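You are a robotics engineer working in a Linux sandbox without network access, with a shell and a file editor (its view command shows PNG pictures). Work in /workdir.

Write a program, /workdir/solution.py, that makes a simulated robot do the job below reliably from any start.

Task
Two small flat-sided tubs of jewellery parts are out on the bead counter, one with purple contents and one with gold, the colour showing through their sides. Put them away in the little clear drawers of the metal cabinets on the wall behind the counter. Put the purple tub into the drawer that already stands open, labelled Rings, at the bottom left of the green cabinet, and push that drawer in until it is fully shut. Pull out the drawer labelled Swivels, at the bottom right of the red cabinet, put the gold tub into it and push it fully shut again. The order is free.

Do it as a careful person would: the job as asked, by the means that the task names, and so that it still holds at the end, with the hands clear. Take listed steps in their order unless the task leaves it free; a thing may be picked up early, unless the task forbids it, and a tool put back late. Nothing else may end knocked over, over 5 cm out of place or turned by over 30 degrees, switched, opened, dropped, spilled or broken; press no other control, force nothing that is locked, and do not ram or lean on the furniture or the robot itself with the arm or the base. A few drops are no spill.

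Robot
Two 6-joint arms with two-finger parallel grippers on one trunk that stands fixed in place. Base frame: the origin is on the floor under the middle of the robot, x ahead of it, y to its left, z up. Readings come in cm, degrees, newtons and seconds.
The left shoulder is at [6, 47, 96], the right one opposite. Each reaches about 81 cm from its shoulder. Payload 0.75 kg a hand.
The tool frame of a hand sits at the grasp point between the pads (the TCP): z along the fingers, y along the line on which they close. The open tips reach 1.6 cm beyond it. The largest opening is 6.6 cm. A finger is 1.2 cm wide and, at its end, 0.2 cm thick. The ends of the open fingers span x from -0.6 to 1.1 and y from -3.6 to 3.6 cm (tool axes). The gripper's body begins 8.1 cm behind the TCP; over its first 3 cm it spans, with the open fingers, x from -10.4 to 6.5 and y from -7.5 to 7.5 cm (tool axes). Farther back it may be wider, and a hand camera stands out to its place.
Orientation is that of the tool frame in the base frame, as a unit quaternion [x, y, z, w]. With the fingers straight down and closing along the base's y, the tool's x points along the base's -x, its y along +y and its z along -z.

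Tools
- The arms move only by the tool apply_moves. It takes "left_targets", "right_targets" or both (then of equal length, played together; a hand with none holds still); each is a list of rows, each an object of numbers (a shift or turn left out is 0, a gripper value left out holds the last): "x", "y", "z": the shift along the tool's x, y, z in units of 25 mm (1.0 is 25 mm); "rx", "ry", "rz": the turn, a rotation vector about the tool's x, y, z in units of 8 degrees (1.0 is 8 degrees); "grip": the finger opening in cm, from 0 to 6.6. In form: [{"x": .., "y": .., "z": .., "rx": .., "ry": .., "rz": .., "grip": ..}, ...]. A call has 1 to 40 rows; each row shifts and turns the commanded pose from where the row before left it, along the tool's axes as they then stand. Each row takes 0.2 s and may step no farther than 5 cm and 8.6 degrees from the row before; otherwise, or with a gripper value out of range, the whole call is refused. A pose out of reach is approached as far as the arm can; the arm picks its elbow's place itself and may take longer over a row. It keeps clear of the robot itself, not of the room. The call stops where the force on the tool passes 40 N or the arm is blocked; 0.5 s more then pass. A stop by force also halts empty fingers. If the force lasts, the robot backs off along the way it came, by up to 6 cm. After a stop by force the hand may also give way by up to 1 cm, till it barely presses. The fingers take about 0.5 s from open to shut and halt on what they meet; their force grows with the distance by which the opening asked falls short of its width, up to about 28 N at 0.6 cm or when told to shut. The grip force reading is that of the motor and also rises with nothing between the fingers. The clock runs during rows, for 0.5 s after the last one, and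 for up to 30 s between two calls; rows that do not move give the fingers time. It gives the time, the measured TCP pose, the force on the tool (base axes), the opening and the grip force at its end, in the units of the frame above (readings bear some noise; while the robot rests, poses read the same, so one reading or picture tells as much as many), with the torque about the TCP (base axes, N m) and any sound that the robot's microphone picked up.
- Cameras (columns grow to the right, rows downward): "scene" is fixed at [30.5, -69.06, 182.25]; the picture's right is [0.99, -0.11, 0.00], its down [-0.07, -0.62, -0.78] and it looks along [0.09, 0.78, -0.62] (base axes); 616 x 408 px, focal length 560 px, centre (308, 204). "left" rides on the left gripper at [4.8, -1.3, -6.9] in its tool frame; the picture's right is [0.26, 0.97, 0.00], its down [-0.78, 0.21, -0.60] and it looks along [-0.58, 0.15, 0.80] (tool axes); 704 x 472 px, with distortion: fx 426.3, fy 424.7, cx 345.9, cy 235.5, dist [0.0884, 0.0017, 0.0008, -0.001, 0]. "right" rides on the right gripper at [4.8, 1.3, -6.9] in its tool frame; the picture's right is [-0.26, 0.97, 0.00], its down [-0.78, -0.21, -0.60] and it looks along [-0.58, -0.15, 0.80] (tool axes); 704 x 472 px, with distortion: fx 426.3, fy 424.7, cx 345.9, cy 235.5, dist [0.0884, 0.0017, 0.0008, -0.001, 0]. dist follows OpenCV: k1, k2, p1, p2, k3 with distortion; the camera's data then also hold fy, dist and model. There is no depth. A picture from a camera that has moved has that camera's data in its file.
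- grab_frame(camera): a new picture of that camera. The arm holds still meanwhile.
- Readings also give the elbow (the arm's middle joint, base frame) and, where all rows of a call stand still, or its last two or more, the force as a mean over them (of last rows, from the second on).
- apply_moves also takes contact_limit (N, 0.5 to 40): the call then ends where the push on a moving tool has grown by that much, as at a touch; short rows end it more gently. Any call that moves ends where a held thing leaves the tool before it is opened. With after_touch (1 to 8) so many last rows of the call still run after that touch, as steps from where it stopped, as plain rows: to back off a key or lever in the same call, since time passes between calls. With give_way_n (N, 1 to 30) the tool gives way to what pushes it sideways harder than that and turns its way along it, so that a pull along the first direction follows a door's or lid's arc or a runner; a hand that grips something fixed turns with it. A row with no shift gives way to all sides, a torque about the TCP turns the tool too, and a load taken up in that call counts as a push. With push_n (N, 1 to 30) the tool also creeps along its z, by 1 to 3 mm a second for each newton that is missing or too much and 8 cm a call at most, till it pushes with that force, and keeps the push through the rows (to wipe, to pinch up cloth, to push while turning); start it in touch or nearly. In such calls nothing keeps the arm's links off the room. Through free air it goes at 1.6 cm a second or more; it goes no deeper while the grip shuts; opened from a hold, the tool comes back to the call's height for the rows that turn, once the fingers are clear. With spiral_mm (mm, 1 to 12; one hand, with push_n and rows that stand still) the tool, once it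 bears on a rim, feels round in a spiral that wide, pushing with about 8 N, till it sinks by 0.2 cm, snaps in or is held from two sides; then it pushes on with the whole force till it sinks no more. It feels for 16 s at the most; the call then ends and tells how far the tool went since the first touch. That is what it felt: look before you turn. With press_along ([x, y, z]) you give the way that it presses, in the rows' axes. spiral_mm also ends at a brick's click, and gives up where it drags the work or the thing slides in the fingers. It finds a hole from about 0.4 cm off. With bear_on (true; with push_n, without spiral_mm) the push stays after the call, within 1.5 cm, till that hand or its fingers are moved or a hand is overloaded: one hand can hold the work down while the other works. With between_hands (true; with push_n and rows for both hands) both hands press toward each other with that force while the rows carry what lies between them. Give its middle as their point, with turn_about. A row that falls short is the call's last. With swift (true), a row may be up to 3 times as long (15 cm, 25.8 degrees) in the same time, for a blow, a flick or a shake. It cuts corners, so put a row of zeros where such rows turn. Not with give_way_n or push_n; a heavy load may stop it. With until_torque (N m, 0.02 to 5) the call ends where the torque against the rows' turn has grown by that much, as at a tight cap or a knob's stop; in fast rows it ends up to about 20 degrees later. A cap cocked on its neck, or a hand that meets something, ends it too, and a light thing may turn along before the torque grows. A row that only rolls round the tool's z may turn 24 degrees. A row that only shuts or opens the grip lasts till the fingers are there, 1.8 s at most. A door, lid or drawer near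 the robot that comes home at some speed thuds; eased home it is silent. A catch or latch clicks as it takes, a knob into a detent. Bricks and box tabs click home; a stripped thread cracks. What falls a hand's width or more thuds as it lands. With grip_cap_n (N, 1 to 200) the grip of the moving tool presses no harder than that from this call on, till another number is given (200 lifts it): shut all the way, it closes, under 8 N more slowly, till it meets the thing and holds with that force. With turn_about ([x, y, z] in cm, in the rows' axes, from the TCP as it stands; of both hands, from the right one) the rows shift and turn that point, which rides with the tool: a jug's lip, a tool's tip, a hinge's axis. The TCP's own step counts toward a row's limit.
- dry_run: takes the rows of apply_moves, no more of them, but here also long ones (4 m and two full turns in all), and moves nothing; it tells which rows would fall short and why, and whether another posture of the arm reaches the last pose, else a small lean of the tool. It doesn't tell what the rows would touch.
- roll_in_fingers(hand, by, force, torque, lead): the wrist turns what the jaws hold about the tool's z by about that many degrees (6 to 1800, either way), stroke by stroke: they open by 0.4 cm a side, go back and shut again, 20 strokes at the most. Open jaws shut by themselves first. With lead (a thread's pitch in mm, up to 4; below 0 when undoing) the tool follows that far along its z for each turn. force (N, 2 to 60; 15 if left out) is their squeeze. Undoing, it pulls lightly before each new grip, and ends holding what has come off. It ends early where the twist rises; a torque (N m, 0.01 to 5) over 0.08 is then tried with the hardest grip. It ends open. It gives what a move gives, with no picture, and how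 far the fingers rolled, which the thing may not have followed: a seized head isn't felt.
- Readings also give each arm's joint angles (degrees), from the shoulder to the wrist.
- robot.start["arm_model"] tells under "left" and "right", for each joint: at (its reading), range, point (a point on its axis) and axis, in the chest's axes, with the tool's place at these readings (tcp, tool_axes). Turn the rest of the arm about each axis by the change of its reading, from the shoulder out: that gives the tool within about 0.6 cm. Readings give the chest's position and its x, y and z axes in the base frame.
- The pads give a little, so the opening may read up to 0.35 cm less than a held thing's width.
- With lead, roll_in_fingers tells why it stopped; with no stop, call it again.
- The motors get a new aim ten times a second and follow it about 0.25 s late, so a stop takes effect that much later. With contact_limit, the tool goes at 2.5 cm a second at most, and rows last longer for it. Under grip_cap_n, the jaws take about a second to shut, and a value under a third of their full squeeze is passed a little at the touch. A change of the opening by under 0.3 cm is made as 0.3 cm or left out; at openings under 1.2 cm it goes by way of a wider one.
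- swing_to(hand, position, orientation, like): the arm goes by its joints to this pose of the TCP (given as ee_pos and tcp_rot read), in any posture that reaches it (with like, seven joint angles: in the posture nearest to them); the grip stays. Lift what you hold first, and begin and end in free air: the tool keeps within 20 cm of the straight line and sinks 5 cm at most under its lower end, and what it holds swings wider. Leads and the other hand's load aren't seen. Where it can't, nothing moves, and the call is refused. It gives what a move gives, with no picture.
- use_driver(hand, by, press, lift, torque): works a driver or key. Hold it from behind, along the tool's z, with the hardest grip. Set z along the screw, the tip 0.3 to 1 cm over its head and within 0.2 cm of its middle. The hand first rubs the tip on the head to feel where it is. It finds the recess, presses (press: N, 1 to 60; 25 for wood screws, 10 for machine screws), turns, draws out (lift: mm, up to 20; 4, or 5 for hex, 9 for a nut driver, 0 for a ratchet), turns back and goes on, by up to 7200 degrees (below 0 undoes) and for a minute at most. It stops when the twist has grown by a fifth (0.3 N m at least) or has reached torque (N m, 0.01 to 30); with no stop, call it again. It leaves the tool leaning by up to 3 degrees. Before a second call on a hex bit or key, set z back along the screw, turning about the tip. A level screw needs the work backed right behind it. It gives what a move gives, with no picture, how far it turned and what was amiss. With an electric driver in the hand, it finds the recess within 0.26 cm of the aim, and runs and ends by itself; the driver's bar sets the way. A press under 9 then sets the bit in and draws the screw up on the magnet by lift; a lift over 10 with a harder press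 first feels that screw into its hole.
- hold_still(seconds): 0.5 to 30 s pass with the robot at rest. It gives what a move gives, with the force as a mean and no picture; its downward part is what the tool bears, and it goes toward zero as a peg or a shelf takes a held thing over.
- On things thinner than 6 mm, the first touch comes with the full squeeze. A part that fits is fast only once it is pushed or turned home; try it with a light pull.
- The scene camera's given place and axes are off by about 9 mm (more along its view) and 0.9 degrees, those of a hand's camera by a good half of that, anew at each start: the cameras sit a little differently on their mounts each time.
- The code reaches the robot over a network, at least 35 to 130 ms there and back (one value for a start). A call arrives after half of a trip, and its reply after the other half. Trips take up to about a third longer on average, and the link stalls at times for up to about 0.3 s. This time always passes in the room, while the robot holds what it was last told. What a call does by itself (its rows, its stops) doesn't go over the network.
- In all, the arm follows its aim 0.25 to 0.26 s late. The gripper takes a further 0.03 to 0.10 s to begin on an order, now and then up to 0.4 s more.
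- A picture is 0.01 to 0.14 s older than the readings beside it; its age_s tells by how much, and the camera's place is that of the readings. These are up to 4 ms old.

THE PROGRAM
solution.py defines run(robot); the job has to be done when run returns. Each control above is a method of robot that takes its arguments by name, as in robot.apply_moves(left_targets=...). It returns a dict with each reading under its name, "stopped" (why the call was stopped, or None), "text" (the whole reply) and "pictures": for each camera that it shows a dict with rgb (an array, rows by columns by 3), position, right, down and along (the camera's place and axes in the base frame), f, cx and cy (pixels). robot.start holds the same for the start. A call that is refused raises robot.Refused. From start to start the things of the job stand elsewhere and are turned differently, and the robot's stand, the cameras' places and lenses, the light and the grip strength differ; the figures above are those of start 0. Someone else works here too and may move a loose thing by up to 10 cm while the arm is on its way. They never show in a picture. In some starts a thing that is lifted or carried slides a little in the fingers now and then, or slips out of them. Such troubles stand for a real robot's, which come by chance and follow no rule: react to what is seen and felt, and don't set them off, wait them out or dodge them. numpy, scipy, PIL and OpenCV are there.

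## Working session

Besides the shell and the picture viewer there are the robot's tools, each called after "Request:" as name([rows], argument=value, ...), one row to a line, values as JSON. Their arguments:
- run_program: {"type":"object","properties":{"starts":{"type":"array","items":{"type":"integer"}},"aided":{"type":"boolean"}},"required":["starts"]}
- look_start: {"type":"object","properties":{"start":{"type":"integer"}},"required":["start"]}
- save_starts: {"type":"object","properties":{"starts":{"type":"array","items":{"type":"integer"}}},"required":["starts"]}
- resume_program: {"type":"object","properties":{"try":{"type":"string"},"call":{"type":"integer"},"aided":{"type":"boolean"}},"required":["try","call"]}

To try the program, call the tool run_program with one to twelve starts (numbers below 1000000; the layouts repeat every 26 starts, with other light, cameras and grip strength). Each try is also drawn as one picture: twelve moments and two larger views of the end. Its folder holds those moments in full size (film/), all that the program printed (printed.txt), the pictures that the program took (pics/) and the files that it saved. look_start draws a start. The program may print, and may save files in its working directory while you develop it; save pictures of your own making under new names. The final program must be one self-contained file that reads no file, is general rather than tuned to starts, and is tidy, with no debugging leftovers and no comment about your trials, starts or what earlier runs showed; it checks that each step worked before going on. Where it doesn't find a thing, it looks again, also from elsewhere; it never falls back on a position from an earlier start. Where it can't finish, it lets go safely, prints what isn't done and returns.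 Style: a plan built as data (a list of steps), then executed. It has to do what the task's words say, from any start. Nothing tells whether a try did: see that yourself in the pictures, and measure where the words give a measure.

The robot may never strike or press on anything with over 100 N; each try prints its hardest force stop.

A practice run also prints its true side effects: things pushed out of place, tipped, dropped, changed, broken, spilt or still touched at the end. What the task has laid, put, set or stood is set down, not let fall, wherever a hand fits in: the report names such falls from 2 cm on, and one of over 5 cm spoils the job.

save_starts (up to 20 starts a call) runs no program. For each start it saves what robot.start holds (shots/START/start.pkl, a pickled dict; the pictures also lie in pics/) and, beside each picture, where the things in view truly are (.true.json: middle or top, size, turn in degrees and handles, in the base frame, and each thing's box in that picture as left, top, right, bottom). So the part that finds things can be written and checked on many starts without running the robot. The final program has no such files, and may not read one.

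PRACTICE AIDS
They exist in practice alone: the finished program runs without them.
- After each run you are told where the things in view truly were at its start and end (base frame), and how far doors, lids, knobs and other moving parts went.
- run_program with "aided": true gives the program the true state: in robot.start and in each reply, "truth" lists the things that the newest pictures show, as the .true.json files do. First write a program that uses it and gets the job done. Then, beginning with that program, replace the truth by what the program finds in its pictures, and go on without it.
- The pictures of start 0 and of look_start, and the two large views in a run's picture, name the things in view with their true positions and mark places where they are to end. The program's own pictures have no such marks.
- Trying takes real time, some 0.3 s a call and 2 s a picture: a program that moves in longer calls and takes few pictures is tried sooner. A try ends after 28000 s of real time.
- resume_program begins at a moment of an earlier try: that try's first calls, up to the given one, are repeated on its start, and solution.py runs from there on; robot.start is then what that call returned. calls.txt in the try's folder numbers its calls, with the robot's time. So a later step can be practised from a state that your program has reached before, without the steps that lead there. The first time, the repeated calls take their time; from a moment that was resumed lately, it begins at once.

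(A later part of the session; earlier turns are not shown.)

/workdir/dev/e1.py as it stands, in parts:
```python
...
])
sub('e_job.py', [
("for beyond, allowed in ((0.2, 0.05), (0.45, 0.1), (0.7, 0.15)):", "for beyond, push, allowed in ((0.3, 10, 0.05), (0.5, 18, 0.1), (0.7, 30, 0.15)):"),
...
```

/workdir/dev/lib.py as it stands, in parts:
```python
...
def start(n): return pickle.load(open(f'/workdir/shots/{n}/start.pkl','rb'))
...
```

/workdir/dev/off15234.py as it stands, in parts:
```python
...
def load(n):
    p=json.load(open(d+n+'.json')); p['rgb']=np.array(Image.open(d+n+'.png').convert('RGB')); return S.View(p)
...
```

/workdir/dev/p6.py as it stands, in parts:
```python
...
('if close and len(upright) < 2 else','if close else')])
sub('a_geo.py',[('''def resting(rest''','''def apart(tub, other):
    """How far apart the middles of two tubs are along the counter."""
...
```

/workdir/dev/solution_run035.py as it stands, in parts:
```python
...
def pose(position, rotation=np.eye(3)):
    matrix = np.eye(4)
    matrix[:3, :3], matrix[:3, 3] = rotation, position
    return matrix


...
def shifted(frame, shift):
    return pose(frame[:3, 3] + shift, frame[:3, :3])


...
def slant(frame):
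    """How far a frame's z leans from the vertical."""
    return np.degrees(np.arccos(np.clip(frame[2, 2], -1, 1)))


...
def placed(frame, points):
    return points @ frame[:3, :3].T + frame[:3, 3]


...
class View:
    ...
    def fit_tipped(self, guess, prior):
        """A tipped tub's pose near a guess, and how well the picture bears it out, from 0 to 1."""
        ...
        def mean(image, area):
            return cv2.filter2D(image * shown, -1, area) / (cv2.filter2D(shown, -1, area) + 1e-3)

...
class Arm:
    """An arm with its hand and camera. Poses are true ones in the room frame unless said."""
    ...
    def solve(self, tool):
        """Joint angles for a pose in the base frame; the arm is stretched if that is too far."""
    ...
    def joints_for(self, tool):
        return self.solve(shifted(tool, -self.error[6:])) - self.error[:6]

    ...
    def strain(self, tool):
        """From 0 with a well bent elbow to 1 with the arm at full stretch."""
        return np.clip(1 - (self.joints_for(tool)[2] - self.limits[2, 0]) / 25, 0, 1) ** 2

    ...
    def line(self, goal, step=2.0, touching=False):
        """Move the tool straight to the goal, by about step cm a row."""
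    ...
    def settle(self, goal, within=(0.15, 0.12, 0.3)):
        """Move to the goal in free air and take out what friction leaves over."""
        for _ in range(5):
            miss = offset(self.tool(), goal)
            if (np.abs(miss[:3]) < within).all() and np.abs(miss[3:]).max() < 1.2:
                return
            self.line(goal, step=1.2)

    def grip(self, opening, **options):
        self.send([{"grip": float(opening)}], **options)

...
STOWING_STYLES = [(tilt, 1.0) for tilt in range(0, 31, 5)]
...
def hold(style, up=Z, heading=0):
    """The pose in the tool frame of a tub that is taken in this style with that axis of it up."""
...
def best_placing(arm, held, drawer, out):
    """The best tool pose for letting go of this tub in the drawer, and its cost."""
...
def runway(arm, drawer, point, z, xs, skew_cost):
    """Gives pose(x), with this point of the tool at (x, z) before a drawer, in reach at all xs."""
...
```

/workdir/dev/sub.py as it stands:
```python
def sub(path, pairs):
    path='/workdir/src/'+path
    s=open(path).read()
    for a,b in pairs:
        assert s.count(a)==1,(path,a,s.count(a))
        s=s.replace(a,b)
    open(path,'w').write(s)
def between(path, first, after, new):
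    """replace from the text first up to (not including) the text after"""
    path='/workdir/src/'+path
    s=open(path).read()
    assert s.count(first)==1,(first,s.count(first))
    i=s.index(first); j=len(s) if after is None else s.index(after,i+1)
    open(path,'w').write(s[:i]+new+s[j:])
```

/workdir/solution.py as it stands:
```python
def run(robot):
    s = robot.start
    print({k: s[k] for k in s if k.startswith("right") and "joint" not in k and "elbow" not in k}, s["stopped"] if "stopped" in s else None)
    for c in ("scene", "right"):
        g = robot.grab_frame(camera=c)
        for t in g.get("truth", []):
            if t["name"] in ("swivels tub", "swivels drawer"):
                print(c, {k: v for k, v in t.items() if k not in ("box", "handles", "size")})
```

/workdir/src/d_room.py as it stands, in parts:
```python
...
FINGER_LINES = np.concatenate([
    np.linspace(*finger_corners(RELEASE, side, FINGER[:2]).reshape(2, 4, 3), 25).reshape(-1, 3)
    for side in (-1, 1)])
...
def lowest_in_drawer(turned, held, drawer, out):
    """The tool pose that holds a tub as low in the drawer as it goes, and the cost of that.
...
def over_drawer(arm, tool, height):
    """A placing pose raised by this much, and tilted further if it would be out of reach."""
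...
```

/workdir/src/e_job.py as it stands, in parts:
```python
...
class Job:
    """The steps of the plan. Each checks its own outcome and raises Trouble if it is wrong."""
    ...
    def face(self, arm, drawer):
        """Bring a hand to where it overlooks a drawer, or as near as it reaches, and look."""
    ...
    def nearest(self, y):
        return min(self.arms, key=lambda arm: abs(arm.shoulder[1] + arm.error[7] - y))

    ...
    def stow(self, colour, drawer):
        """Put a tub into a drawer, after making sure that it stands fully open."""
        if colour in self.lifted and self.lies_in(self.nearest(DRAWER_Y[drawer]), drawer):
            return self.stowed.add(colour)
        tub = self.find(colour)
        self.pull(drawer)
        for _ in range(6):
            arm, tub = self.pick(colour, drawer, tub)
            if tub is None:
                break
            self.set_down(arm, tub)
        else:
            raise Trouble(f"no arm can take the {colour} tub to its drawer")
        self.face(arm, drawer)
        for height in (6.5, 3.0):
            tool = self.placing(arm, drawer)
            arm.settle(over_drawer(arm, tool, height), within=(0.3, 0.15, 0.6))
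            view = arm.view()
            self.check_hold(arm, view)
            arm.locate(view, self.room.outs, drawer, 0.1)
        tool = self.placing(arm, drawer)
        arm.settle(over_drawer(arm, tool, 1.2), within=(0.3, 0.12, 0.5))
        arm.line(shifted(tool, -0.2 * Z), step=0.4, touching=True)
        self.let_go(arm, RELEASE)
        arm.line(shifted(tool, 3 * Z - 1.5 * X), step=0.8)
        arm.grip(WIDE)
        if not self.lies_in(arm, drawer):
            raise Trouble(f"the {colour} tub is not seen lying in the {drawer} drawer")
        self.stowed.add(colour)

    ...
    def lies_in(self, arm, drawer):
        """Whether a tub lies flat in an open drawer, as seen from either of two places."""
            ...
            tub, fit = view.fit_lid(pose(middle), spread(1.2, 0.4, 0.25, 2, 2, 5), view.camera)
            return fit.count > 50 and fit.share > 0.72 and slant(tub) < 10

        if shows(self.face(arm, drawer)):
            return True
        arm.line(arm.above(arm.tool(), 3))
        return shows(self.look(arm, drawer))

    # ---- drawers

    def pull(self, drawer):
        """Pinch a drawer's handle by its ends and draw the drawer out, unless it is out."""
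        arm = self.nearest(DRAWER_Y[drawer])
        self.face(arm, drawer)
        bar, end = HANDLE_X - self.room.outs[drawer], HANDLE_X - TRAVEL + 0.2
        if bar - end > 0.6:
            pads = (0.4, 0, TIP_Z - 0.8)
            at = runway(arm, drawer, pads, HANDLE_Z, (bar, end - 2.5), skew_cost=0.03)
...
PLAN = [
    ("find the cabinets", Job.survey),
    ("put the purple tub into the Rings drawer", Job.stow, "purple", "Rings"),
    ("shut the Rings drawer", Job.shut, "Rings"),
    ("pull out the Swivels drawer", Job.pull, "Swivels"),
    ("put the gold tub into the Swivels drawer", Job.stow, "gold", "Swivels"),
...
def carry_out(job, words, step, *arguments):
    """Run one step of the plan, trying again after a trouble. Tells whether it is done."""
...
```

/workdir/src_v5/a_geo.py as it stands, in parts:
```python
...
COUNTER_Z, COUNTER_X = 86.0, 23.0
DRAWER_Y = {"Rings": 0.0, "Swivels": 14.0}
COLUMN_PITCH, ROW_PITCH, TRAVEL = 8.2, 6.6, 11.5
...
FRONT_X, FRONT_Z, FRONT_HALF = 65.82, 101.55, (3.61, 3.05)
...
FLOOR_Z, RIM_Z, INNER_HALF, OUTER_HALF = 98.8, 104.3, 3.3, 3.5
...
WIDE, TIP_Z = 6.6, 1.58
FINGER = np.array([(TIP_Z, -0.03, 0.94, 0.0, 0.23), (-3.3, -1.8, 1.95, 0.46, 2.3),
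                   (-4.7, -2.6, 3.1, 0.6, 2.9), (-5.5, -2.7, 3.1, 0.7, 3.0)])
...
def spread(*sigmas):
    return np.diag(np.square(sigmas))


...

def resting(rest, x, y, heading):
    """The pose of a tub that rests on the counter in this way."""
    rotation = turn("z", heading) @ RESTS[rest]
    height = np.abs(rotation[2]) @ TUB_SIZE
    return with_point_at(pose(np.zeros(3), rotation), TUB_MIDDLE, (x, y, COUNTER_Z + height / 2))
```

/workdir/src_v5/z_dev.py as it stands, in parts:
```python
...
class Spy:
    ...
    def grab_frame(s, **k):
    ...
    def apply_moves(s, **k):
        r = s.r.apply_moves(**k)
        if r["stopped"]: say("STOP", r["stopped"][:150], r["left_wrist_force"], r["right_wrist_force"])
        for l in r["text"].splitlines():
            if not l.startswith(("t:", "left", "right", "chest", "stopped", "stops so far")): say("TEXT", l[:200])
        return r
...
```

Request:
resume_program(try="035_start15234", call=97, aided=true)

```text
start 15234: the program ran to its end; ended at 185 s after 2 calls; force stops 0; side effects: swivels tub is still touched; picture: runs/036_start15234/film.png
truly, at the start (base frame, cm): rings tub middle [36.6, -18.8, 87.4], turned -92.0 degrees; rings compartment top [59.6, -12.8, 98.8], turned -90.0 degrees; rings drawer middle [61.4, -12.8, 100.4], slid to 11.5 (shut 0.0, open 11.5); swivels drawer middle [72.9, 1.2, 100.4], slid to 0.0 (shut 0.0, open 11.5); swivels tub middle [39.1, -10.9, 87.4], turned 178.0 degrees; kettle lid middle [41.1, -43.5, 107.5], turned to -0.0 degrees (shut 0.0, open 82.0); kettle middle [41.0, -46.3, 97.4], turned -90.0 degrees; kettle switch middle [31.3, -48.7, 89.8], turned to 0.0 degrees (shut 0.0, open 14.0); spare jar cap middle [38.0, 61.0, 94.1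], turned -90.0 degrees; sequin bowl middle [42.4, 43.0, 88.8], turned 0.0 degrees; spare jar middle [38.0, 61.0, 90.2], turned -90.0 degrees; kettle base middle [41.0, -43.2, 87.1], turned -90.0 degrees; glass gravel jar cap middle [38.0, 73.0, 94.1], turned -90.0 degrees; sequin spoon middle [40.4, 29.0, 86.7], turned 0.0 degrees; glass gravel jar middle [38.0, 73.0, 90.2], turned -90.0 degrees; portion cup middle [40.4, 19.0, 89.3], turned 0.0 degrees
truly, at the end (base frame, cm): rings drawer middle [72.9, -12.8, 100.4], slid to -0.0 (shut 0.0, open 11.5); swivels drawer middle [61.5, 1.2, 100.4], slid to 11.4 (shut 0.0, open 11.5); swivels tub middle [59.1, 1.9, 103.7], turned -75.0 degrees; swivels compartment top [59.7, 1.2, 98.8], turned -90.0 degrees; cones drawer middle [72.9, 1.2, 107.0], slid to -0.0 (shut 0.0, open 11.5); d rings tub middle [70.1, 9.4, 100.3], turned -89.0 degrees; tabs drawer middle [72.9, 1.2, 113.6], slid to -0.0 (shut 0.0, open 11.5); pom poms drawer middle [72.9, 9.4, 107.0], slid to 0.0 (shut 0.0, open 11.5); d rings drawer middle [72.9, 9.4, 100.4], slid to -0.0 (shut 0.0, open 11.5); loops drawer middle [72.9, 9.4, 113.6], slid to 0.0 (shut 0.0, open 11.5); rhinestones tub middle [70.1, 17.6, 106.9], turned -92.0 degrees; bugles drawer middle [72.9, 1.2, 120.2], slid to -0.0 (shut 0.0, open 11.5); wax drawer middle [72.9, -12.8, 107.0], slid to 0.0 (shut 0.0, open 11.5); buckles tub middle [70.1, 17.6, 100.3], turned -86.0 degrees; rhinestones drawer middle [72.9, 17.6, 107.0], slid to 0.0 (shut 0.0, open 11.5); drops drawer middle [72.9, 9.4, 120.2], slid to 0.0 (shut 0.0, open 11.5)
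truly, parts that move: rings drawer slides from 0 (shut) to 115 (open) mm: 115 at the start, -0 to 115 on the way, -0 at the end; swivels drawer slides from 0 (shut) to 115 (open) mm: 0 at the start, 0 to 114 on the way, 114 at the end; kettle lid turns from 0 (shut) to 82 (open) degrees: -0 at the start, -0 to -0 on the way, -0 at the end; kettle switch turns from 0 (shut) to 14 (open) degrees: 0 at the start, 0 to 0 on the way, 0 at the end; snow drawer slides from 0 (shut) to 115 (open) mm: -0 at the start, -0 to -0 on the way, -0 at the end; wax drawer slides from 0 (shut) to 115 (open) mm: 0 at the start, 0 to 0 on the way, 0 at the end; crowns drawer slides from 0 (shut) to 115 (open) mm: 0 at the start, 0 to 0 on the way, 0 at the end; suns drawer slides from 0 (shut) to 115 (open) mm: 0 at the start, 0 to 0 on the way, 0 at the end
{'right_ee_pos': [59.26, 1.02, 105.88], 'right_tcp_rot': [0.857, 0.043, 0.497, -0.129], 'right_wrist_force': [0.1, -5.9, -9.3], 'right_ft_torque': [0.05, -0.26, 0.12], 'right_opening': 4.62, 'right_grip_force': 19.9} None
scene {'name': 'swivels drawer', 'centre': [61.5, 1.2, 100.4], 'moves': 'slides', 'axis': [-1.0, 0.0, 0.0], 'now': 11.4, 'shut_open': [0.0, 11.5]}
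scene {'name': 'swivels tub', 'centre': [59.1, 1.9, 103.7], 'yaw': -75.0, 'tilt': 53, 'foot_top_z': [100.1, 107.3]}
right {'name': 'swivels drawer', 'centre': [61.5, 1.2, 100.4], 'moves': 'slides', 'axis': [-1.0, 0.0, 0.0], 'now': 11.4, 'shut_open': [0.0, 11.5]}
right {'name': 'swivels tub', 'centre': [59.1, 1.9, 103.7], 'yaw': -75.0, 'tilt': 53, 'foot_top_z': [100.1, 107.3]}
```

Request:
resume_program(try="035_start15234", call=98, aided=true)

```text
start 15234: the program ran to its end; ended at 186 s after 2 calls; force stops 0; side effects: swivels tub is still touched; swivels drawer is still touched; picture: runs/037_start15234/film.png
truly, at the start (base frame, cm): rings tub middle [36.6, -18.8, 87.4], turned -92.0 degrees; rings compartment top [59.6, -12.8, 98.8], turned -90.0 degrees; rings drawer middle [61.4, -12.8, 100.4], slid to 11.5 (shut 0.0, open 11.5); swivels drawer middle [72.9, 1.2, 100.4], slid to 0.0 (shut 0.0, open 11.5); swivels tub middle [39.1, -10.9, 87.4], turned 178.0 degrees; kettle lid middle [41.1, -43.5, 107.5], turned to -0.0 degrees (shut 0.0, open 82.0); kettle middle [41.0, -46.3, 97.4], turned -90.0 degrees; kettle switch middle [31.3, -48.7, 89.8], turned to 0.0 degrees (shut 0.0, open 14.0); spare jar cap middle [38.0, 61.0, 94.1], turned -90.0 degrees; sequin bowl middle [42.4, 43.0, 88.8], turned 0.0 degrees; spare jar middle [38.0, 61.0, 90.2], turned -90.0 degrees; kettle base middle [41.0, -43.2, 87.1], turned -90.0 degrees; glass gravel jar cap middle [38.0, 73.0, 94.1], turned -90.0 degrees; sequin spoon middle [40.4, 29.0, 86.7], turned 0.0 degrees; glass gravel jar middle [38.0, 73.0, 90.2], turned -90.0 degrees; portion cup middle [40.4, 19.0, 89.3], turned 0.0 degrees
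truly, at the end (base frame, cm): rings compartment top [71.1, -12.8, 98.8], turned -90.0 degrees; rings drawer middle [72.9, -12.8, 100.4], slid to -0.0 (shut 0.0, open 11.5); swivels drawer middle [61.5, 1.2, 100.4], slid to 11.4 (shut 0.0, open 11.5); swivels tub middle [59.1, 1.9, 102.8], turned -75.0 degrees; swivels compartment top [59.7, 1.2, 98.8], turned -90.0 degrees; cones tub middle [70.1, 1.2, 106.9], turned -89.0 degrees; tabs tub middle [70.1, 1.2, 113.5], turned -89.0 degrees; cones drawer middle [72.9, 1.2, 107.0], slid to -0.0 (shut 0.0, open 11.5); d rings tub middle [70.1, 9.4, 100.3], turned -89.0 degrees; pom poms drawer middle [72.9, 9.4, 107.0], slid to 0.0 (shut 0.0, open 11.5); tabs drawer middle [72.9, 1.2, 113.6], slid to -0.0 (shut 0.0, open 11.5); d rings drawer middle [72.9, 9.4, 100.4], slid to -0.0 (shut 0.0, open 11.5); loops drawer middle [72.9, 9.4, 113.6], slid to 0.0 (shut 0.0, open 11.5); rhinestones tub middle [70.1, 17.6, 106.9], turned -92.0 degrees; wax drawer middle [72.9, -12.8, 107.0], slid to 0.0 (shut 0.0, open 11.5); buckles tub middle [70.1, 17.6, 100.3], turned -86.0 degrees
truly, parts that move: rings drawer slides from 0 (shut) to 115 (open) mm: 115 at the start, -0 to 115 on the way, -0 at the end; swivels drawer slides from 0 (shut) to 115 (open) mm: 0 at the start, 0 to 114 on the way, 114 at the end; kettle lid turns from 0 (shut) to 82 (open) degrees: -0 at the start, -0 to -0 on the way, -0 at the end; kettle switch turns from 0 (shut) to 14 (open) degrees: 0 at the start, 0 to 0 on the way, 0 at the end; cones drawer slides from 0 (shut) to 115 (open) mm: -0 at the start, -0 to -0 on the way, -0 at the end; tabs drawer slides from 0 (shut) to 115 (open) mm: -0 at the start, -0 to -0 on the way, -0 at the end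; pom poms drawer slides from 0 (shut) to 115 (open) mm: 0 at the start, 0 to 0 on the way, 0 at the end; d rings drawer slides from 0 (shut) to 115 (open) mm: -0 at the start, -0 to -0 on the way, -0 at the end
{'right_ee_pos': [59.3, 1.0, 105.01], 'right_tcp_rot': [0.862, 0.031, 0.488, -0.135], 'right_wrist_force': [-5.7, -12.4, 3.9], 'right_ft_torque': [-0.2, 0.03, -0.41], 'right_opening': 4.62, 'right_grip_force': 19.9} None
scene {'name': 'swivels drawer', 'centre': [61.5, 1.2, 100.4], 'moves': 'slides', 'axis': [-1.0, 0.0, 0.0], 'now': 11.4, 'shut_open': [0.0, 11.5]}
scene {'name': 'swivels tub', 'centre': [59.1, 1.9, 102.8], 'yaw': -75.0, 'tilt': 52, 'foot_top_z': [99.1, 106.4]}
right {'name': 'swivels drawer', 'centre': [61.5, 1.2, 100.4], 'moves': 'slides', 'axis': [-1.0, 0.0, 0.0], 'now': 11.4, 'shut_open': [0.0, 11.5]}
right {'name': 'swivels tub', 'centre': [59.1, 1.9, 102.8], 'yaw': -75.0, 'tilt': 52, 'foot_top_z': [99.1, 106.4]}
```

Request:
resume_program(try="035_start15234", call=99, aided=true)

```text
start 15234: the program ran to its end; ended at 187 s after 2 calls; force stops 0; side effects: swivels tub is still touched; swivels drawer is still touched; picture: runs/038_start15234/film.png
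truly, at the start (base frame, cm): rings tub middle [36.6, -18.8, 87.4], turned -92.0 degrees; rings compartment top [59.6, -12.8, 98.8], turned -90.0 degrees; rings drawer middle [61.4, -12.8, 100.4], slid to 11.5 (shut 0.0, open 11.5); swivels drawer middle [72.9, 1.2, 100.4], slid to 0.0 (shut 0.0, open 11.5); swivels tub middle [39.1, -10.9, 87.4], turned 178.0 degrees; kettle lid middle [41.1, -43.5, 107.5], turned to -0.0 degrees (shut 0.0, open 82.0); kettle middle [41.0, -46.3, 97.4], turned -90.0 degrees; kettle switch middle [31.3, -48.7, 89.8], turned to 0.0 degrees (shut 0.0, open 14.0); spare jar cap middle [38.0, 61.0, 94.1], turned -90.0 degrees; sequin bowl middle [42.4, 43.0, 88.8], turned 0.0 degrees; spare jar middle [38.0, 61.0, 90.2], turned -90.0 degrees; kettle base middle [41.0, -43.2, 87.1], turned -90.0 degrees; glass gravel jar cap middle [38.0, 73.0, 94.1], turned -90.0 degrees; sequin spoon middle [40.4, 29.0, 86.7], turned 0.0 degrees; glass gravel jar middle [38.0, 73.0, 90.2], turned -90.0 degrees; portion cup middle [40.4, 19.0, 89.3], turned 0.0 degrees
truly, at the end (base frame, cm): rings compartment top [71.1, -12.8, 98.8], turned -90.0 degrees; rings drawer middle [72.9, -12.8, 100.4], slid to -0.0 (shut 0.0, open 11.5); swivels drawer middle [61.4, 1.2, 100.4], slid to 11.45 (shut 0.0, open 11.5); swivels tub middle [59.1, 1.9, 102.6], turned -77.0 degrees; swivels compartment top [59.7, 1.2, 98.8], turned -90.0 degrees; cones tub middle [70.1, 1.2, 106.9], turned -89.0 degrees; tabs tub middle [70.1, 1.2, 113.5], turned -89.0 degrees; cones drawer middle [72.9, 1.2, 107.0], slid to -0.0 (shut 0.0, open 11.5); d rings tub middle [70.1, 9.4, 100.3], turned -89.0 degrees; pom poms drawer middle [72.9, 9.4, 107.0], slid to 0.0 (shut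 0.0, open 11.5); tabs drawer middle [72.9, 1.2, 113.6], slid to -0.0 (shut 0.0, open 11.5); d rings drawer middle [72.9, 9.4, 100.4], slid to -0.0 (shut 0.0, open 11.5); loops drawer middle [72.9, 9.4, 113.6], slid to 0.0 (shut 0.0, open 11.5); rhinestones tub middle [70.1, 17.6, 106.9], turned -92.0 degrees; buckles tub middle [70.1, 17.6, 100.3], turned -86.0 degrees; wax drawer middle [72.9, -12.8, 107.0], slid to 0.0 (shut 0.0, open 11.5)
truly, parts that move: rings drawer slides from 0 (shut) to 115 (open) mm: 115 at the start, -0 to 115 on the way, -0 at the end; swivels drawer slides from 0 (shut) to 115 (open) mm: 0 at the start, 0 to 114.5 on the way, 114.5 at the end; kettle lid turns from 0 (shut) to 82 (open) degrees: -0 at the start, -0 to -0 on the way, -0 at the end; kettle switch turns from 0 (shut) to 14 (open) degrees: 0 at the start, 0 to 0 on the way, 0 at the end; cones drawer slides from 0 (shut) to 115 (open) mm: -0 at the start, -0 to -0 on the way, -0 at the end; tabs drawer slides from 0 (shut) to 115 (open) mm: -0 at the start, -0 to -0 on the way, -0 at the end; pom poms drawer slides from 0 (shut) to 115 (open) mm: 0 at the start, 0 to 0 on the way, 0 at the end; d rings drawer slides from 0 (shut) to 115 (open) mm: -0 at the start, -0 to -0 on the way, -0 at the end
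{'right_ee_pos': [59.09, 1.38, 105.04], 'right_tcp_rot': [0.861, 0.037, 0.489, -0.136], 'right_wrist_force': [-16.4, -27.5, -0.9], 'right_mean force': [-8.41, -16.48, 2.74], 'right_ft_torque': [-0.07, -0.25, 0.08], 'right_opening': 5.37, 'right_grip_force': 3.3} None
scene {'name': 'swivels drawer', 'centre': [61.4, 1.2, 100.4], 'moves': 'slides', 'axis': [-1.0, 0.0, 0.0], 'now': 11.45, 'shut_open': [0.0, 11.5]}
scene {'name': 'swivels tub', 'centre': [59.1, 1.9, 102.6], 'yaw': -77.0, 'tilt': 56, 'foot_top_z': [98.9, 106.2]}
right {'name': 'swivels drawer', 'centre': [61.4, 1.2, 100.4], 'moves': 'slides', 'axis': [-1.0, 0.0, 0.0], 'now': 11.45, 'shut_open': [0.0, 11.5]}
right {'name': 'swivels tub', 'centre': [59.1, 1.9, 102.6], 'yaw': -77.0, 'tilt': 56, 'foot_top_z': [98.9, 106.2]}
```

```bash
cd /workdir; cat > dev/probe_head.py <<'E'
import numpy as np
from scipy.spatial.transform import Rotation
def tell(robot, what):
    g = robot.grab_frame(camera="right")
    for t in g.get("truth", []):
        if t["name"] == "swivels tub":
            print(what, t["centre"], t["yaw"], t.get("tilt"), t["foot_top_z"])
def move(robot, r, d, n=2):
    R = Rotation.from_quat(r["right_tcp_rot"]).as_matrix()
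    v = np.array(d, float) @ R / 2.5 / n
    r = robot.apply_moves(right_targets=[dict(x=v[0], y=v[1], z=v[2])] * n)
    print("   ", r["right_ee_pos"], r["right_wrist_force"], r["right_opening"], r["stopped"])
    return r
E
cat dev/probe_head.py > solution.py; cat >> solution.py <<'E'
def run(robot):
    r = robot.start
    tell(robot, "start")
    for k in range(3):
        r = move(robot, r, (0, -0.4, 0)); tell(robot, "right 0.4")
    r = move(robot, r, (-1.5, 0, 3), 5); tell(robot, "away")
E
```

```text
(no output)
```

Request:
resume_program(try="035_start15234", call=99, aided=true)

```text
start 15234: the program ran to its end; ended at 192 s after 9 calls; force stops 0; side effects: none; picture: runs/039_start15234/film.png
truly, at the start (base frame, cm): rings tub middle [36.6, -18.8, 87.4], turned -92.0 degrees; rings compartment top [59.6, -12.8, 98.8], turned -90.0 degrees; rings drawer middle [61.4, -12.8, 100.4], slid to 11.5 (shut 0.0, open 11.5); swivels drawer middle [72.9, 1.2, 100.4], slid to 0.0 (shut 0.0, open 11.5); swivels tub middle [39.1, -10.9, 87.4], turned 178.0 degrees; kettle lid middle [41.1, -43.5, 107.5], turned to -0.0 degrees (shut 0.0, open 82.0); kettle middle [41.0, -46.3, 97.4], turned -90.0 degrees; kettle switch middle [31.3, -48.7, 89.8], turned to 0.0 degrees (shut 0.0, open 14.0); spare jar cap middle [38.0, 61.0, 94.1], turned -90.0 degrees; sequin bowl middle [42.4, 43.0, 88.8], turned 0.0 degrees; spare jar middle [38.0, 61.0, 90.2], turned -90.0 degrees; kettle base middle [41.0, -43.2, 87.1], turned -90.0 degrees; glass gravel jar cap middle [38.0, 73.0, 94.1], turned -90.0 degrees; sequin spoon middle [40.4, 29.0, 86.7], turned 0.0 degrees; glass gravel jar middle [38.0, 73.0, 90.2], turned -90.0 degrees;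 portion cup middle [40.4, 19.0, 89.3], turned 0.0 degrees
truly, at the end (base frame, cm): rings compartment top [71.1, -12.8, 98.8], turned -90.0 degrees; rings drawer middle [72.9, -12.8, 100.4], slid to -0.0 (shut 0.0, open 11.5); swivels drawer middle [61.4, 1.2, 100.4], slid to 11.5 (shut 0.0, open 11.5); swivels tub middle [61.3, 2.1, 100.3], turned -88.0 degrees; swivels compartment top [59.6, 1.2, 98.8], turned -90.0 degrees; cones tub middle [70.1, 1.2, 106.9], turned -89.0 degrees; tabs tub middle [70.1, 1.2, 113.5], turned -89.0 degrees; d rings tub middle [70.1, 9.4, 100.3], turned -89.0 degrees; cones drawer middle [72.9, 1.2, 107.0], slid to -0.0 (shut 0.0, open 11.5); pom poms drawer middle [72.9, 9.4, 107.0], slid to 0.0 (shut 0.0, open 11.5); tabs drawer middle [72.9, 1.2, 113.6], slid to -0.0 (shut 0.0, open 11.5); d rings drawer middle [72.9, 9.4, 100.4], slid to -0.0 (shut 0.0, open 11.5); loops drawer middle [72.9, 9.4, 113.6], slid to 0.0 (shut 0.0, open 11.5); buckles tub middle [70.1, 17.6, 100.3], turned -86.0 degrees; wax drawer middle [72.9, -12.8, 107.0], slid to 0.0 (shut 0.0, open 11.5); bugles drawer middle [72.9, 1.2, 120.2], slid to -0.0 (shut 0.0, open 11.5)
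truly, parts that move: rings drawer slides from 0 (shut) to 115 (open) mm: 115 at the start, -0 to 115 on the way, -0 at the end; swivels drawer slides from 0 (shut) to 115 (open) mm: 0 at the start, 0 to 115 on the way, 115 at the end; kettle lid turns from 0 (shut) to 82 (open) degrees: -0 at the start, -0 to -0 on the way, -0 at the end; kettle switch turns from 0 (shut) to 14 (open) degrees: 0 at the start, 0 to 0 on the way, 0 at the end; cones drawer slides from 0 (shut) to 115 (open) mm: -0 at the start, -0 to -0 on the way, -0 at the end; tabs drawer slides from 0 (shut) to 115 (open) mm: -0 at the start, -0 to -0 on the way, -0 at the end; pom poms drawer slides from 0 (shut) to 115 (open) mm: 0 at the start, 0 to 0 on the way, 0 at the end; d rings drawer slides from 0 (shut) to 115 (open) mm: -0 at the start, -0 to -0 on the way, -0 at the end
start [59.1, 1.9, 102.6] -77.0 56 [98.9, 106.2]
    [59.04, 1.28, 104.96] [18.3, 17.3, 14.1] 5.29 None
right 0.4 [59.1, 1.9, 102.6] -77.0 56 [98.9, 106.2]
    [58.92, 1.21, 104.97] [19.9, 20.3, 13.3] 5.21 None
right 0.4 [59.0, 2.0, 102.6] -78.0 56 [99.0, 106.2]
    [58.7, 1.14, 104.97] [21.4, 22.0, 13.5] 5.16 None
right 0.4 [60.7, 2.0, 101.3] -88.0 19 [98.9, 103.6]
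    [57.14, 1.42, 104.87] [-1.6, -4.7, -5.5] 5.21 None
away [61.3, 2.1, 100.3] -88.0 0 [98.9, 101.7]
```

```bash
cd /workdir; cat dev/probe_head.py > solution.py; cat >> solution.py <<'E'
def run(robot):
    tell(robot, "start")
    for g in (5.6, 6.0, 6.6):
        r = robot.apply_moves(right_targets=[dict(grip=g)])
        print("   ", r["right_ee_pos"], r["right_wrist_force"], r["right_opening"], r["right_grip_force"], r["stopped"])
        tell(robot, f"open {g}")
E
```

```text
(no output)
```

Request:
resume_program(try="035_start15234", call=99, aided=true)

```text
start 15234: the program ran to its end; ended at 191 s after 7 calls; force stops 0; side effects: swivels tub is still touched; swivels drawer is still touched; picture: runs/040_start15234/film.png
truly, at the start (base frame, cm): rings tub middle [36.6, -18.8, 87.4], turned -92.0 degrees; rings compartment top [59.6, -12.8, 98.8], turned -90.0 degrees; rings drawer middle [61.4, -12.8, 100.4], slid to 11.5 (shut 0.0, open 11.5); swivels drawer middle [72.9, 1.2, 100.4], slid to 0.0 (shut 0.0, open 11.5); swivels tub middle [39.1, -10.9, 87.4], turned 178.0 degrees; kettle lid middle [41.1, -43.5, 107.5], turned to -0.0 degrees (shut 0.0, open 82.0); kettle middle [41.0, -46.3, 97.4], turned -90.0 degrees; kettle switch middle [31.3, -48.7, 89.8], turned to 0.0 degrees (shut 0.0, open 14.0); spare jar cap middle [38.0, 61.0, 94.1], turned -90.0 degrees; sequin bowl middle [42.4, 43.0, 88.8], turned 0.0 degrees; spare jar middle [38.0, 61.0, 90.2], turned -90.0 degrees; kettle base middle [41.0, -43.2, 87.1], turned -90.0 degrees; glass gravel jar cap middle [38.0, 73.0, 94.1], turned -90.0 degrees; sequin spoon middle [40.4, 29.0, 86.7], turned 0.0 degrees; glass gravel jar middle [38.0, 73.0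, 90.2], turned -90.0 degrees; portion cup middle [40.4, 19.0, 89.3], turned 0.0 degrees
truly, at the end (base frame, cm): rings compartment top [71.1, -12.8, 98.8], turned -90.0 degrees; rings drawer middle [72.9, -12.8, 100.4], slid to -0.0 (shut 0.0, open 11.5); swivels drawer middle [61.4, 1.2, 100.4], slid to 11.5 (shut 0.0, open 11.5); swivels tub middle [59.0, 2.0, 102.6], turned -79.0 degrees; swivels compartment top [59.6, 1.2, 98.8], turned -90.0 degrees; cones tub middle [70.1, 1.2, 106.9], turned -89.0 degrees; tabs tub middle [70.1, 1.2, 113.5], turned -89.0 degrees; d rings tub middle [70.1, 9.4, 100.3], turned -89.0 degrees; cones drawer middle [72.9, 1.2, 107.0], slid to -0.0 (shut 0.0, open 11.5); pom poms drawer middle [72.9, 9.4, 107.0], slid to 0.0 (shut 0.0, open 11.5); tabs drawer middle [72.9, 1.2, 113.6], slid to -0.0 (shut 0.0, open 11.5); d rings drawer middle [72.9, 9.4, 100.4], slid to -0.0 (shut 0.0, open 11.5); loops drawer middle [72.9, 9.4, 113.6], slid to 0.0 (shut 0.0, open 11.5); rhinestones tub middle [70.1, 17.6, 106.9], turned -92.0 degrees; buckles tub middle [70.1, 17.6, 100.3], turned -86.0 degrees; bugles drawer middle [72.9, 1.2, 120.2], slid to -0.0 (shut 0.0, open 11.5)
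truly, parts that move: rings drawer slides from 0 (shut) to 115 (open) mm: 115 at the start, -0 to 115 on the way, -0 at the end; swivels drawer slides from 0 (shut) to 115 (open) mm: 0 at the start, 0 to 115 on the way, 115 at the end; kettle lid turns from 0 (shut) to 82 (open) degrees: -0 at the start, -0 to -0 on the way, -0 at the end; kettle switch turns from 0 (shut) to 14 (open) degrees: 0 at the start, 0 to 0 on the way, 0 at the end; cones drawer slides from 0 (shut) to 115 (open) mm: -0 at the start, -0 to -0 on the way, -0 at the end; tabs drawer slides from 0 (shut) to 115 (open) mm: -0 at the start, -0 to -0 on the way, -0 at the end; pom poms drawer slides from 0 (shut) to 115 (open) mm: 0 at the start, 0 to 0 on the way, 0 at the end; d rings drawer slides from 0 (shut) to 115 (open) mm: -0 at the start, -0 to -0 on the way, -0 at the end
start [59.1, 1.9, 102.6] -77.0 56 [98.9, 106.2]
    [58.99, 1.54, 105.04] [-16.6, -26.0, -1.9] 5.78 2.2 None
open 5.6 [59.1, 1.9, 102.6] -77.0 56 [98.9, 106.2]
    [58.86, 1.7, 105.07] [-2.1, -8.4, 4.7] 6.16 1.8 None
open 6.0 [59.0, 1.9, 102.6] -78.0 56 [99.0, 106.2]
    [58.71, 1.87, 105.08] [-5.6, -10.6, 4.6] 6.59 0.7 None
open 6.6 [59.0, 2.0, 102.6] -79.0 56 [98.9, 106.2]
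```

```bash
cd /workdir; ls shots | head -5; cat > dev/plan15234.py <<'E'
import sys, json, glob, pickle, numpy as np
from PIL import Image
sys.path.insert(0,'/workdir/dev')
import solution_run035 as S
np.set_printoptions(precision=2, suppress=True)
class R: start=pickle.load(open(sorted(glob.glob('/workdir/shots/*/start.pkl'))[0],'rb'))
for side in ('right','left'):
  arm=S.Arm(R,side); arm.error[7]=12.8
  for style in S.STOWING_STYLES[:4]:
    held=S.hold(style)
    tool,cost=S.best_placing(arm,held,'Swivels',11.4)
    tub=tool@held; c=S.placed(tub,S.TUB_CORNERS)
    print(side,style,'cost %.2f'%cost,'centre',c.mean(0)-14*S.Y,'y',c[:,1].min().round(2)-14,c[:,1].max().round(2)-14,'low %.2f'%c[:,2].min(),'slant %.0f'%S.slant(tub),'yaxis',tub[:3,1],'strain %.2f'%arm.strain(tool),arm.joints_for(tool))
arm=S.Arm(R,'right')
from scipy.spatial.transform import Rotation
for p,q in (([59.26, 1.02, 105.88],[0.857, 0.043, 0.497, -0.129]),([59.3, 1.0, 105.01],[0.862, 0.031, 0.488, -0.135])):
    T=S.pose(p,Rotation.from_quat(q).as_matrix()); print(arm.solve(T), T[:3,1], T[:3,2])
print(arm.limits.T)
E
python dev/plan15234.py
```

```text
0
1
10
11
12Traceback (most recent call last):
  File "/workdir/dev/plan15234.py", line 12, in <module>
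    tub=tool@held; c=S.placed(tub,S.TUB_CORNERS)
        ~~~~^~~~~
ValueError: matmul: Input operand 0 does not have enough dimensions (has 0, gufunc core with signature (n?,k),(k,m?)->(n?,m?) requires 1)
```

```bash
cd /workdir; sed -i 's/^    tub=tool@held;/    if tool is None: print(side,style,None); continue\n    tub=tool@held;/' dev/plan15234.py; python dev/plan15234.py; grep -n "choose\|touch miss\|settle miss\|held n" runs/034_start15234/dev.txt | tail -14
```

```text
right (0, 1.0) None
right (5, 1.0) cost 3.95 centre [ 58.99   0.44 102.47] y -2.369999999999999 3.25 low 98.89 slant 51 yaxis [-0.26  0.96  0.14] strain 0.67 [  48.87   49.77   30.52  -30.71   51.11 -133.19]
right (10, 1.0) cost 3.78 centre [ 59.04   0.63 102.59] y -2.210000000000001 3.460000000000001 low 99.05 slant 49 yaxis [-0.26  0.96  0.14] strain 0.40 [  49.37   48.22   35.15  -35.61   46.84 -128.43]
right (15, 1.0) cost 3.83 centre [ 59.08   1.02 102.7 ] y -1.8499999999999996 3.8900000000000006 low 99.20 slant 48 yaxis [-0.26  0.96  0.14] strain 0.29 [  49.99   47.92   37.47  -40.8    43.87 -123.6 ]
left (0, 1.0) cost 3.50 centre [ 59.04  -0.41 102.6 ] y -3.0999999999999996 2.289999999999999 low 98.91 slant 51 yaxis [ 0.25  0.94 -0.21] strain 0.33 [  45.23   44.73   36.65  -20.29   51.2  -138.33]
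left (5, 1.0) cost 2.92 centre [ 58.88  -0.33 102.24] y -3.1400000000000006 2.4800000000000004 low 98.80 slant 51 yaxis [ 0.21  0.98 -0.07] strain 0.21 [  48.83   45.17   39.42  -36.91   50.85 -129.09]
left (10, 1.0) cost 2.90 centre [ 58.93  -0.44 102.32] y -3.2699999999999996 2.379999999999999 low 98.92 slant 49 yaxis [ 0.21  0.98 -0.07] strain 0.09 [  49.25   43.97   43.38  -41.94   47.19 -124.25]
left (15, 1.0) cost 3.02 centre [ 58.88  -0.73 102.42] y -3.4399999999999995 1.9700000000000006 low 99.05 slant 47 yaxis [ 0.16  0.99 -0.07] strain 0.11 [  50.62   45.36   42.62  -48.8    48.33 -117.15]
[  49.54   48.69   33.69  -39.54   47.39 -122.6 ] [ 0.2  -0.96 -0.18] [ 0.84  0.26 -0.47]
[  49.38   48.97   34.26  -38.88   47.24 -121.05] [ 0.19 -0.96 -0.2 ] [ 0.83  0.26 -0.49]
[[-175. -104.   26. -175.   12. -175.]
 [ 175.   70.  178.  175.  126.  175.]]
74:   #40 held n72 0.82 change [-0.22 -0.02  0.36  1.04 -7.12 -0.03] op 4.62
76:   #41 held n70 0.80 change [-0.01  0.    0.03 -0.04 -0.05 -0.1 ] op 4.59
77:   touch miss [ 0.03 -0.11 -0.28 -0.41  0.08  0.04] F [-0.2, -0.9, 8.2] tip [29.95 10.19 87.97] tub [29.98 12.11 88.48] h90 s0 low 85.80
78:  choose left style (10, 1.0) h90 cost 2.89 
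80:  choose left style (10, 1.0) h90 cost 2.82 
82:   settle miss [ 0.04 -0.04  0.29 -0.13 -0.12 -0.28]
85:   #44 held n78 0.90 change [-0.05  0.05  0.15 -0.55 -3.5   0.09] op 4.59
87:  settle miss [ 0.06  0.13 -0.55  0.73  0.16  0.32]
88:  #46 held n74 0.85 change [-0.01 -0.    0.01 -0.13 -0.04 -0.23] op 4.59
90:  #47 held n75 0.86 change [ 0.   -0.    0.    0.03 -0.01  0.03] op 4.59
92:  settle miss [ 0.01 -0.02  0.4  -0.4  -0.4   0.3 ]
93:  touch miss [-0.1  -0.08 -0.38 -0.43  0.43  0.12] F [18.3, -24.3, 5.5] tip [ 59.89  13.3  103.99] tub [ 57.97  13.58 103.32] h-5 s49 low 99.05
101:  touch miss [ 0.11  0.02  0.35 -0.54 -0.6  -0.59] F [-21.5, 21.6, -0.9] tip [ 65.52  13.94 101.71]
105:  touch miss [ 0.51  0.12 -0.04  0.27 -0.16 -0.56] F [9.3, -12.7, 3.4] tip [ 65.37  13.83 102.12]
```

```bash
cd /workdir; cat > dev/plan_all.py <<'E'
import sys, json, glob, pickle, importlib, numpy as np
sys.path.insert(0,'/workdir/dev')
S=importlib.import_module(sys.argv[1])
np.set_printoptions(precision=2, suppress=True)
class R: start=pickle.load(open(sorted(glob.glob('/workdir/shots/*/start.pkl'))[0],'rb'))
arm=S.Arm(R,'right')
for dy in (-26,-20,-14,-10,-7,-4,-2,0,2,4,6):
    arm.error[7]=-dy
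    row=[]
    for style in S.STOWING_STYLES:
        held=S.hold(style)
        tool,cost=S.best_placing(arm,held,'Rings',11.4)
        if tool is None: row.append(' '*24); continue
        tub=tool@held; c=S.placed(tub,S.TUB_CORNERS)
        row.append('%.1f y%.2f g%.2f s%2.0f h%2.0f'%(cost,np.abs(c[:,1]).max(),c[:,2].min()-98.8,S.slant(tub),abs(np.degrees(np.arctan2(tub[0,1],tub[1,1])))%90)+' ')
    print('%4d'%dy,'|'.join(row[:6]))
E
python dev/plan_all.py solution_run035; python - <<'E'
import json,glob
ys=set()
for f in glob.glob('/workdir/shots/*/pics/*scene*.true.json'):
    d=json.load(open(f)); d=d if isinstance(d,list) else d.get('things',d)
    for t in d:
        if t['name']=='rings drawer': ys.add((t['centre'][1],t['centre'][0]))
print(sorted(ys))
E
```

```text
 -26 2.0 y2.35 g0.00 s47 h 0 |1.8 y2.35 g0.00 s42 h 0 |2.1 y2.35 g0.15 s43 h 0 |2.5 y2.35 g0.36 s41 h 0 |2.8 y2.35 g0.51 s42 h 0 |3.1 y2.35 g0.71 s40 h 0 
 -20 2.0 y2.35 g0.00 s47 h 0 |1.8 y2.35 g0.00 s42 h 0 |2.1 y2.35 g0.15 s43 h 0 |2.5 y2.35 g0.36 s41 h 0 |2.8 y2.35 g0.51 s42 h 0 |3.1 y2.35 g0.71 s40 h 0 
 -14 2.0 y2.35 g0.00 s47 h 0 |1.8 y2.35 g0.00 s42 h 0 |2.1 y2.35 g0.15 s43 h 0 |2.5 y2.35 g0.36 s41 h 0 |2.8 y2.35 g0.51 s42 h 0 |3.1 y2.35 g0.71 s40 h 0 
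 -10 2.0 y2.35 g0.00 s47 h 0 |1.8 y2.35 g0.00 s42 h 0 |2.1 y2.35 g0.15 s43 h 0 |2.5 y2.35 g0.36 s41 h 0 |2.8 y2.35 g0.51 s42 h 0 |3.1 y2.35 g0.71 s40 h 0 
  -7 2.3 y2.51 g0.00 s50 h 3 |2.1 y2.35 g0.00 s48 h 0 |2.2 y2.35 g0.12 s46 h 0 |2.5 y2.35 g0.36 s41 h 0 |2.8 y2.35 g0.51 s42 h 0 |3.1 y2.35 g0.71 s40 h 0 
  -4 2.7 y3.01 g0.00 s50 h12 |2.4 y2.67 g0.00 s51 h 6 |2.5 y2.98 g0.07 s46 h 3 |2.7 y3.07 g0.26 s44 h 3 |2.9 y2.35 g0.51 s42 h 0 |3.2 y2.35 g0.71 s40 h 0 
  -2 3.2 y3.05 g0.03 s50 h15 |2.7 y3.14 g-0.00 s51 h12 |2.7 y3.20 g0.08 s49 h 9 |2.9 y3.34 g0.23 s47 h 6 |3.2 y3.44 g0.48 s42 h 9 |3.5 y4.10 g0.67 s40 h 9 
   0 4.2 y3.14 g0.17 s51 h18 |3.3 y3.25 g0.09 s51 h15 |3.2 y3.27 g0.12 s49 h12 |3.3 y3.53 g0.28 s47 h12 |3.6 y3.53 g0.50 s42 h12 |4.1 y4.10 g0.67 s40 h 9 
   2                         |                        |4.2 y3.73 g0.36 s50 h18 |4.2 y4.43 g0.40 s50 h15 |4.5 y4.41 g0.72 s49 h15 |4.9 y4.40 g1.08 s47 h15 
   4                         |                        |                        |                        |5.7 y4.50 g0.95 s49 h18 |6.0 y4.48 g1.31 s47 h18 
   6                         |                        |                        |                        |                        |                        
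[(-32.8, 61.4), (-22.8, 61.4), (-12.8, 61.4), (-2.8, 61.4), (2.2, 61.4), (7.2, 61.4), (12.2, 61.4), (17.2, 61.4)]
```

```bash
cd /workdir/dev; python - <<'E'
from sub import *
between('d_room.py','def lowest_in_drawer(','def over_drawer(','''def lowest_in_drawer(turned, held, drawer, out):
    """The tool pose that holds a tub as low in the drawer as it goes, and the cost of that.

    The cost is how far the tub's middle still sinks, more if its low end is off the floor.
    """
    corners = placed(turned @ held, TUB_CORNERS)
    fingers = placed(turned, FINGER_LINES)
    inside, width = FRONT_X - out + 0.2, np.ptp(corners[:, 1])
    tub_slant, play = slant(turned @ held), INNER_HALF - 0.4 - width / 2
    if play < 0 or tub_slant > 52:
        return None, np.inf
    # The lowest parts of the fingers are centred too, as far as the tub stays clear of the walls.
    sunk = np.vstack([corners, fingers[fingers[:, 2] < fingers[:, 2].min() + 0.3]])[:, 1]
    middle = corners[:, 1].mean()
    middle = np.clip((sunk.min() + sunk.max()) / 2, middle - play, middle + play)
    shift = np.array([inside + 0.8 - corners[:, 0].min(), -middle, FLOOR_Z - corners[:, 2].min()])
    fingers += shift
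    over_wall = fingers[np.abs(fingers[:, 1]) > INNER_HALF + 0.15, 2].min() - RIM_Z + 0.4
    over_front = fingers[fingers[:, 0] < inside, 2].min(initial=np.inf) - FRONT_Z - FRONT_HALF[1]
    gap = max(0.0, -over_wall, -over_front)
    sink = gap + np.ptp(corners[:, 2]) / 2 - TUB_HEIGHT / 2
    tight = 0.3 * (width - TUB_WIDTH)
    steep = 0.03 * max(0, tub_slant - 44)
    return shifted(turned, shift + gap * Z + DRAWER_Y[drawer] * Y), sink + gap + tight + steep


''')
E
cd /workdir; ./mk.sh final; cp solution.py dev/solution_new.py; python dev/plan_all.py solution_new
```

```text
 -26 2.0 y2.35 g0.00 s47 h 0 |1.8 y2.35 g0.00 s42 h 0 |2.1 y2.35 g0.15 s43 h 0 |2.5 y2.35 g0.36 s41 h 0 |2.8 y2.35 g0.51 s42 h 0 |3.1 y2.35 g0.71 s40 h 0 
 -20 2.0 y2.35 g0.00 s47 h 0 |1.8 y2.35 g0.00 s42 h 0 |2.1 y2.35 g0.15 s43 h 0 |2.5 y2.35 g0.36 s41 h 0 |2.8 y2.35 g0.51 s42 h 0 |3.1 y2.35 g0.71 s40 h 0 
 -14 2.0 y2.35 g0.00 s47 h 0 |1.8 y2.35 g0.00 s42 h 0 |2.1 y2.35 g0.15 s43 h 0 |2.5 y2.35 g0.36 s41 h 0 |2.8 y2.35 g0.51 s42 h 0 |3.1 y2.35 g0.71 s40 h 0 
 -10 2.0 y2.35 g0.00 s47 h 0 |1.8 y2.35 g0.00 s42 h 0 |2.1 y2.35 g0.15 s43 h 0 |2.5 y2.35 g0.36 s41 h 0 |2.8 y2.35 g0.51 s42 h 0 |3.1 y2.35 g0.71 s40 h 0 
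  -7 2.3 y2.51 g0.00 s50 h 3 |2.1 y2.35 g0.00 s48 h 0 |2.2 y2.35 g0.12 s46 h 0 |2.5 y2.35 g0.36 s41 h 0 |2.8 y2.35 g0.51 s42 h 0 |3.1 y2.35 g0.71 s40 h 0 
  -4 2.7 y2.90 g0.00 s50 h 9 |2.4 y2.67 g0.00 s51 h 6 |2.6 y2.67 g0.17 s46 h 6 |2.7 y2.90 g0.30 s44 h 3 |2.9 y2.35 g0.51 s42 h 0 |3.2 y2.35 g0.71 s40 h 0 
  -2 3.2 y2.90 g0.03 s50 h12 |2.8 y2.90 g0.01 s51 h 9 |2.9 y2.90 g0.16 s49 h 6 |3.0 y2.90 g0.32 s47 h 6 |3.3 y2.90 g0.53 s45 h 6 |3.6 y2.90 g0.78 s40 h 6 
   0 4.1 y2.90 g0.22 s51 h18 |3.5 y2.90 g0.21 s51 h15 |3.3 y2.90 g0.23 s49 h12 |3.3 y2.90 g0.36 s50 h 9 |3.5 y2.90 g0.57 s45 h12 |3.9 y2.90 g0.80 s40 h 9 
   2                         |                        |4.1 y2.90 g0.49 s50 h18 |3.8 y2.90 g0.37 s50 h12 |4.1 y2.90 g0.68 s46 h15 |4.3 y2.90 g0.87 s43 h12 
   4                         |                        |                        |4.5 y2.90 g0.61 s51 h18 |4.7 y2.90 g0.72 s49 h15 |5.1 y2.90 g1.08 s47 h15 
   6                         |                        |                        |                        |                        |6.3 y2.90 g1.31 s47 h18 
```

```bash
cd /workdir/dev; python - <<'E'
from sub import *
sub('e_job.py',[('''        if colour in self.lifted and self.lies_in(self.nearest(DRAWER_Y[drawer]), drawer):
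            return self.stowed.add(colour)
''','''        if colour in self.lifted:
            arm = self.nearest(DRAWER_Y[drawer])
            self.lay_over(arm, drawer)
            if self.lies_in(arm, drawer):
                return self.stowed.add(colour)
'''),
('''    # ---- drawers
''','''    def lay_over(self, arm, drawer):
        """If a tub stands on end in an open drawer, tip it toward the cabinet, onto its bottom."""
        view, front = self.face(arm, drawer), FRONT_X - self.room.outs[drawer]
        guesses = [resting("on end", front + depth, DRAWER_Y[drawer], 180, on=FLOOR_Z)
                   for depth in (1.8, 3.2, 4.6, 6)]
        tub, score = max((view.fit_tipped(guess, spread(0.6, 0.6, 0.3, 1, 1, 8))
                          for guess in guesses), key=lambda result: result[1])
        if score > 0.45:
            lid, tips = tub[0, 3], (FINGER[0, 1], 0, TIP_Z)
            at = runway(arm, drawer, tips, RIM_Z + 0.2, (lid - 1.5, lid + 3), skew_cost=0.02)
            arm.grip(0)
            arm.line(shifted(at(lid - 3), 4 * Z))
            arm.settle(shifted(at(lid - 1.5), 0.4 * Z), within=(0.3, 0.4, 0.15))
            arm.line(at(lid - 0.3), step=0.4, touching=True)
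            arm.line(at(lid + 3), step=0.4, touching=True)
            arm.line(shifted(at(lid), 4 * Z), step=1.0)
            arm.grip(WIDE)

    # ---- drawers
''')])
sub('a_geo.py',[('''def resting(rest, x, y, heading):
    """The pose of a tub that rests on the counter in this way."""''','''def resting(rest, x, y, heading, on=COUNTER_Z):
    """The pose of a tub that rests in this way on the counter, or at another height."""'''),
("(x, y, COUNTER_Z + height / 2))","(x, y, on + height / 2))")])
E
cd /workdir; cat > dev/t_layover.py <<'E'

def _run(robot):
    job = Job(robot)
    job.room.outs = {"Rings": 0.0, "Swivels": TRAVEL}
    for arm in job.arms: arm.error[7] = 12.8
    job.lifted, job.stowed = {"purple", "gold"}, {"purple"}
    for entry in PLAN[4:]:
        print(entry[0], carry_out(job, *entry))
E
./mk.sh dev/t_layover.py
```

```text
(no output)
```

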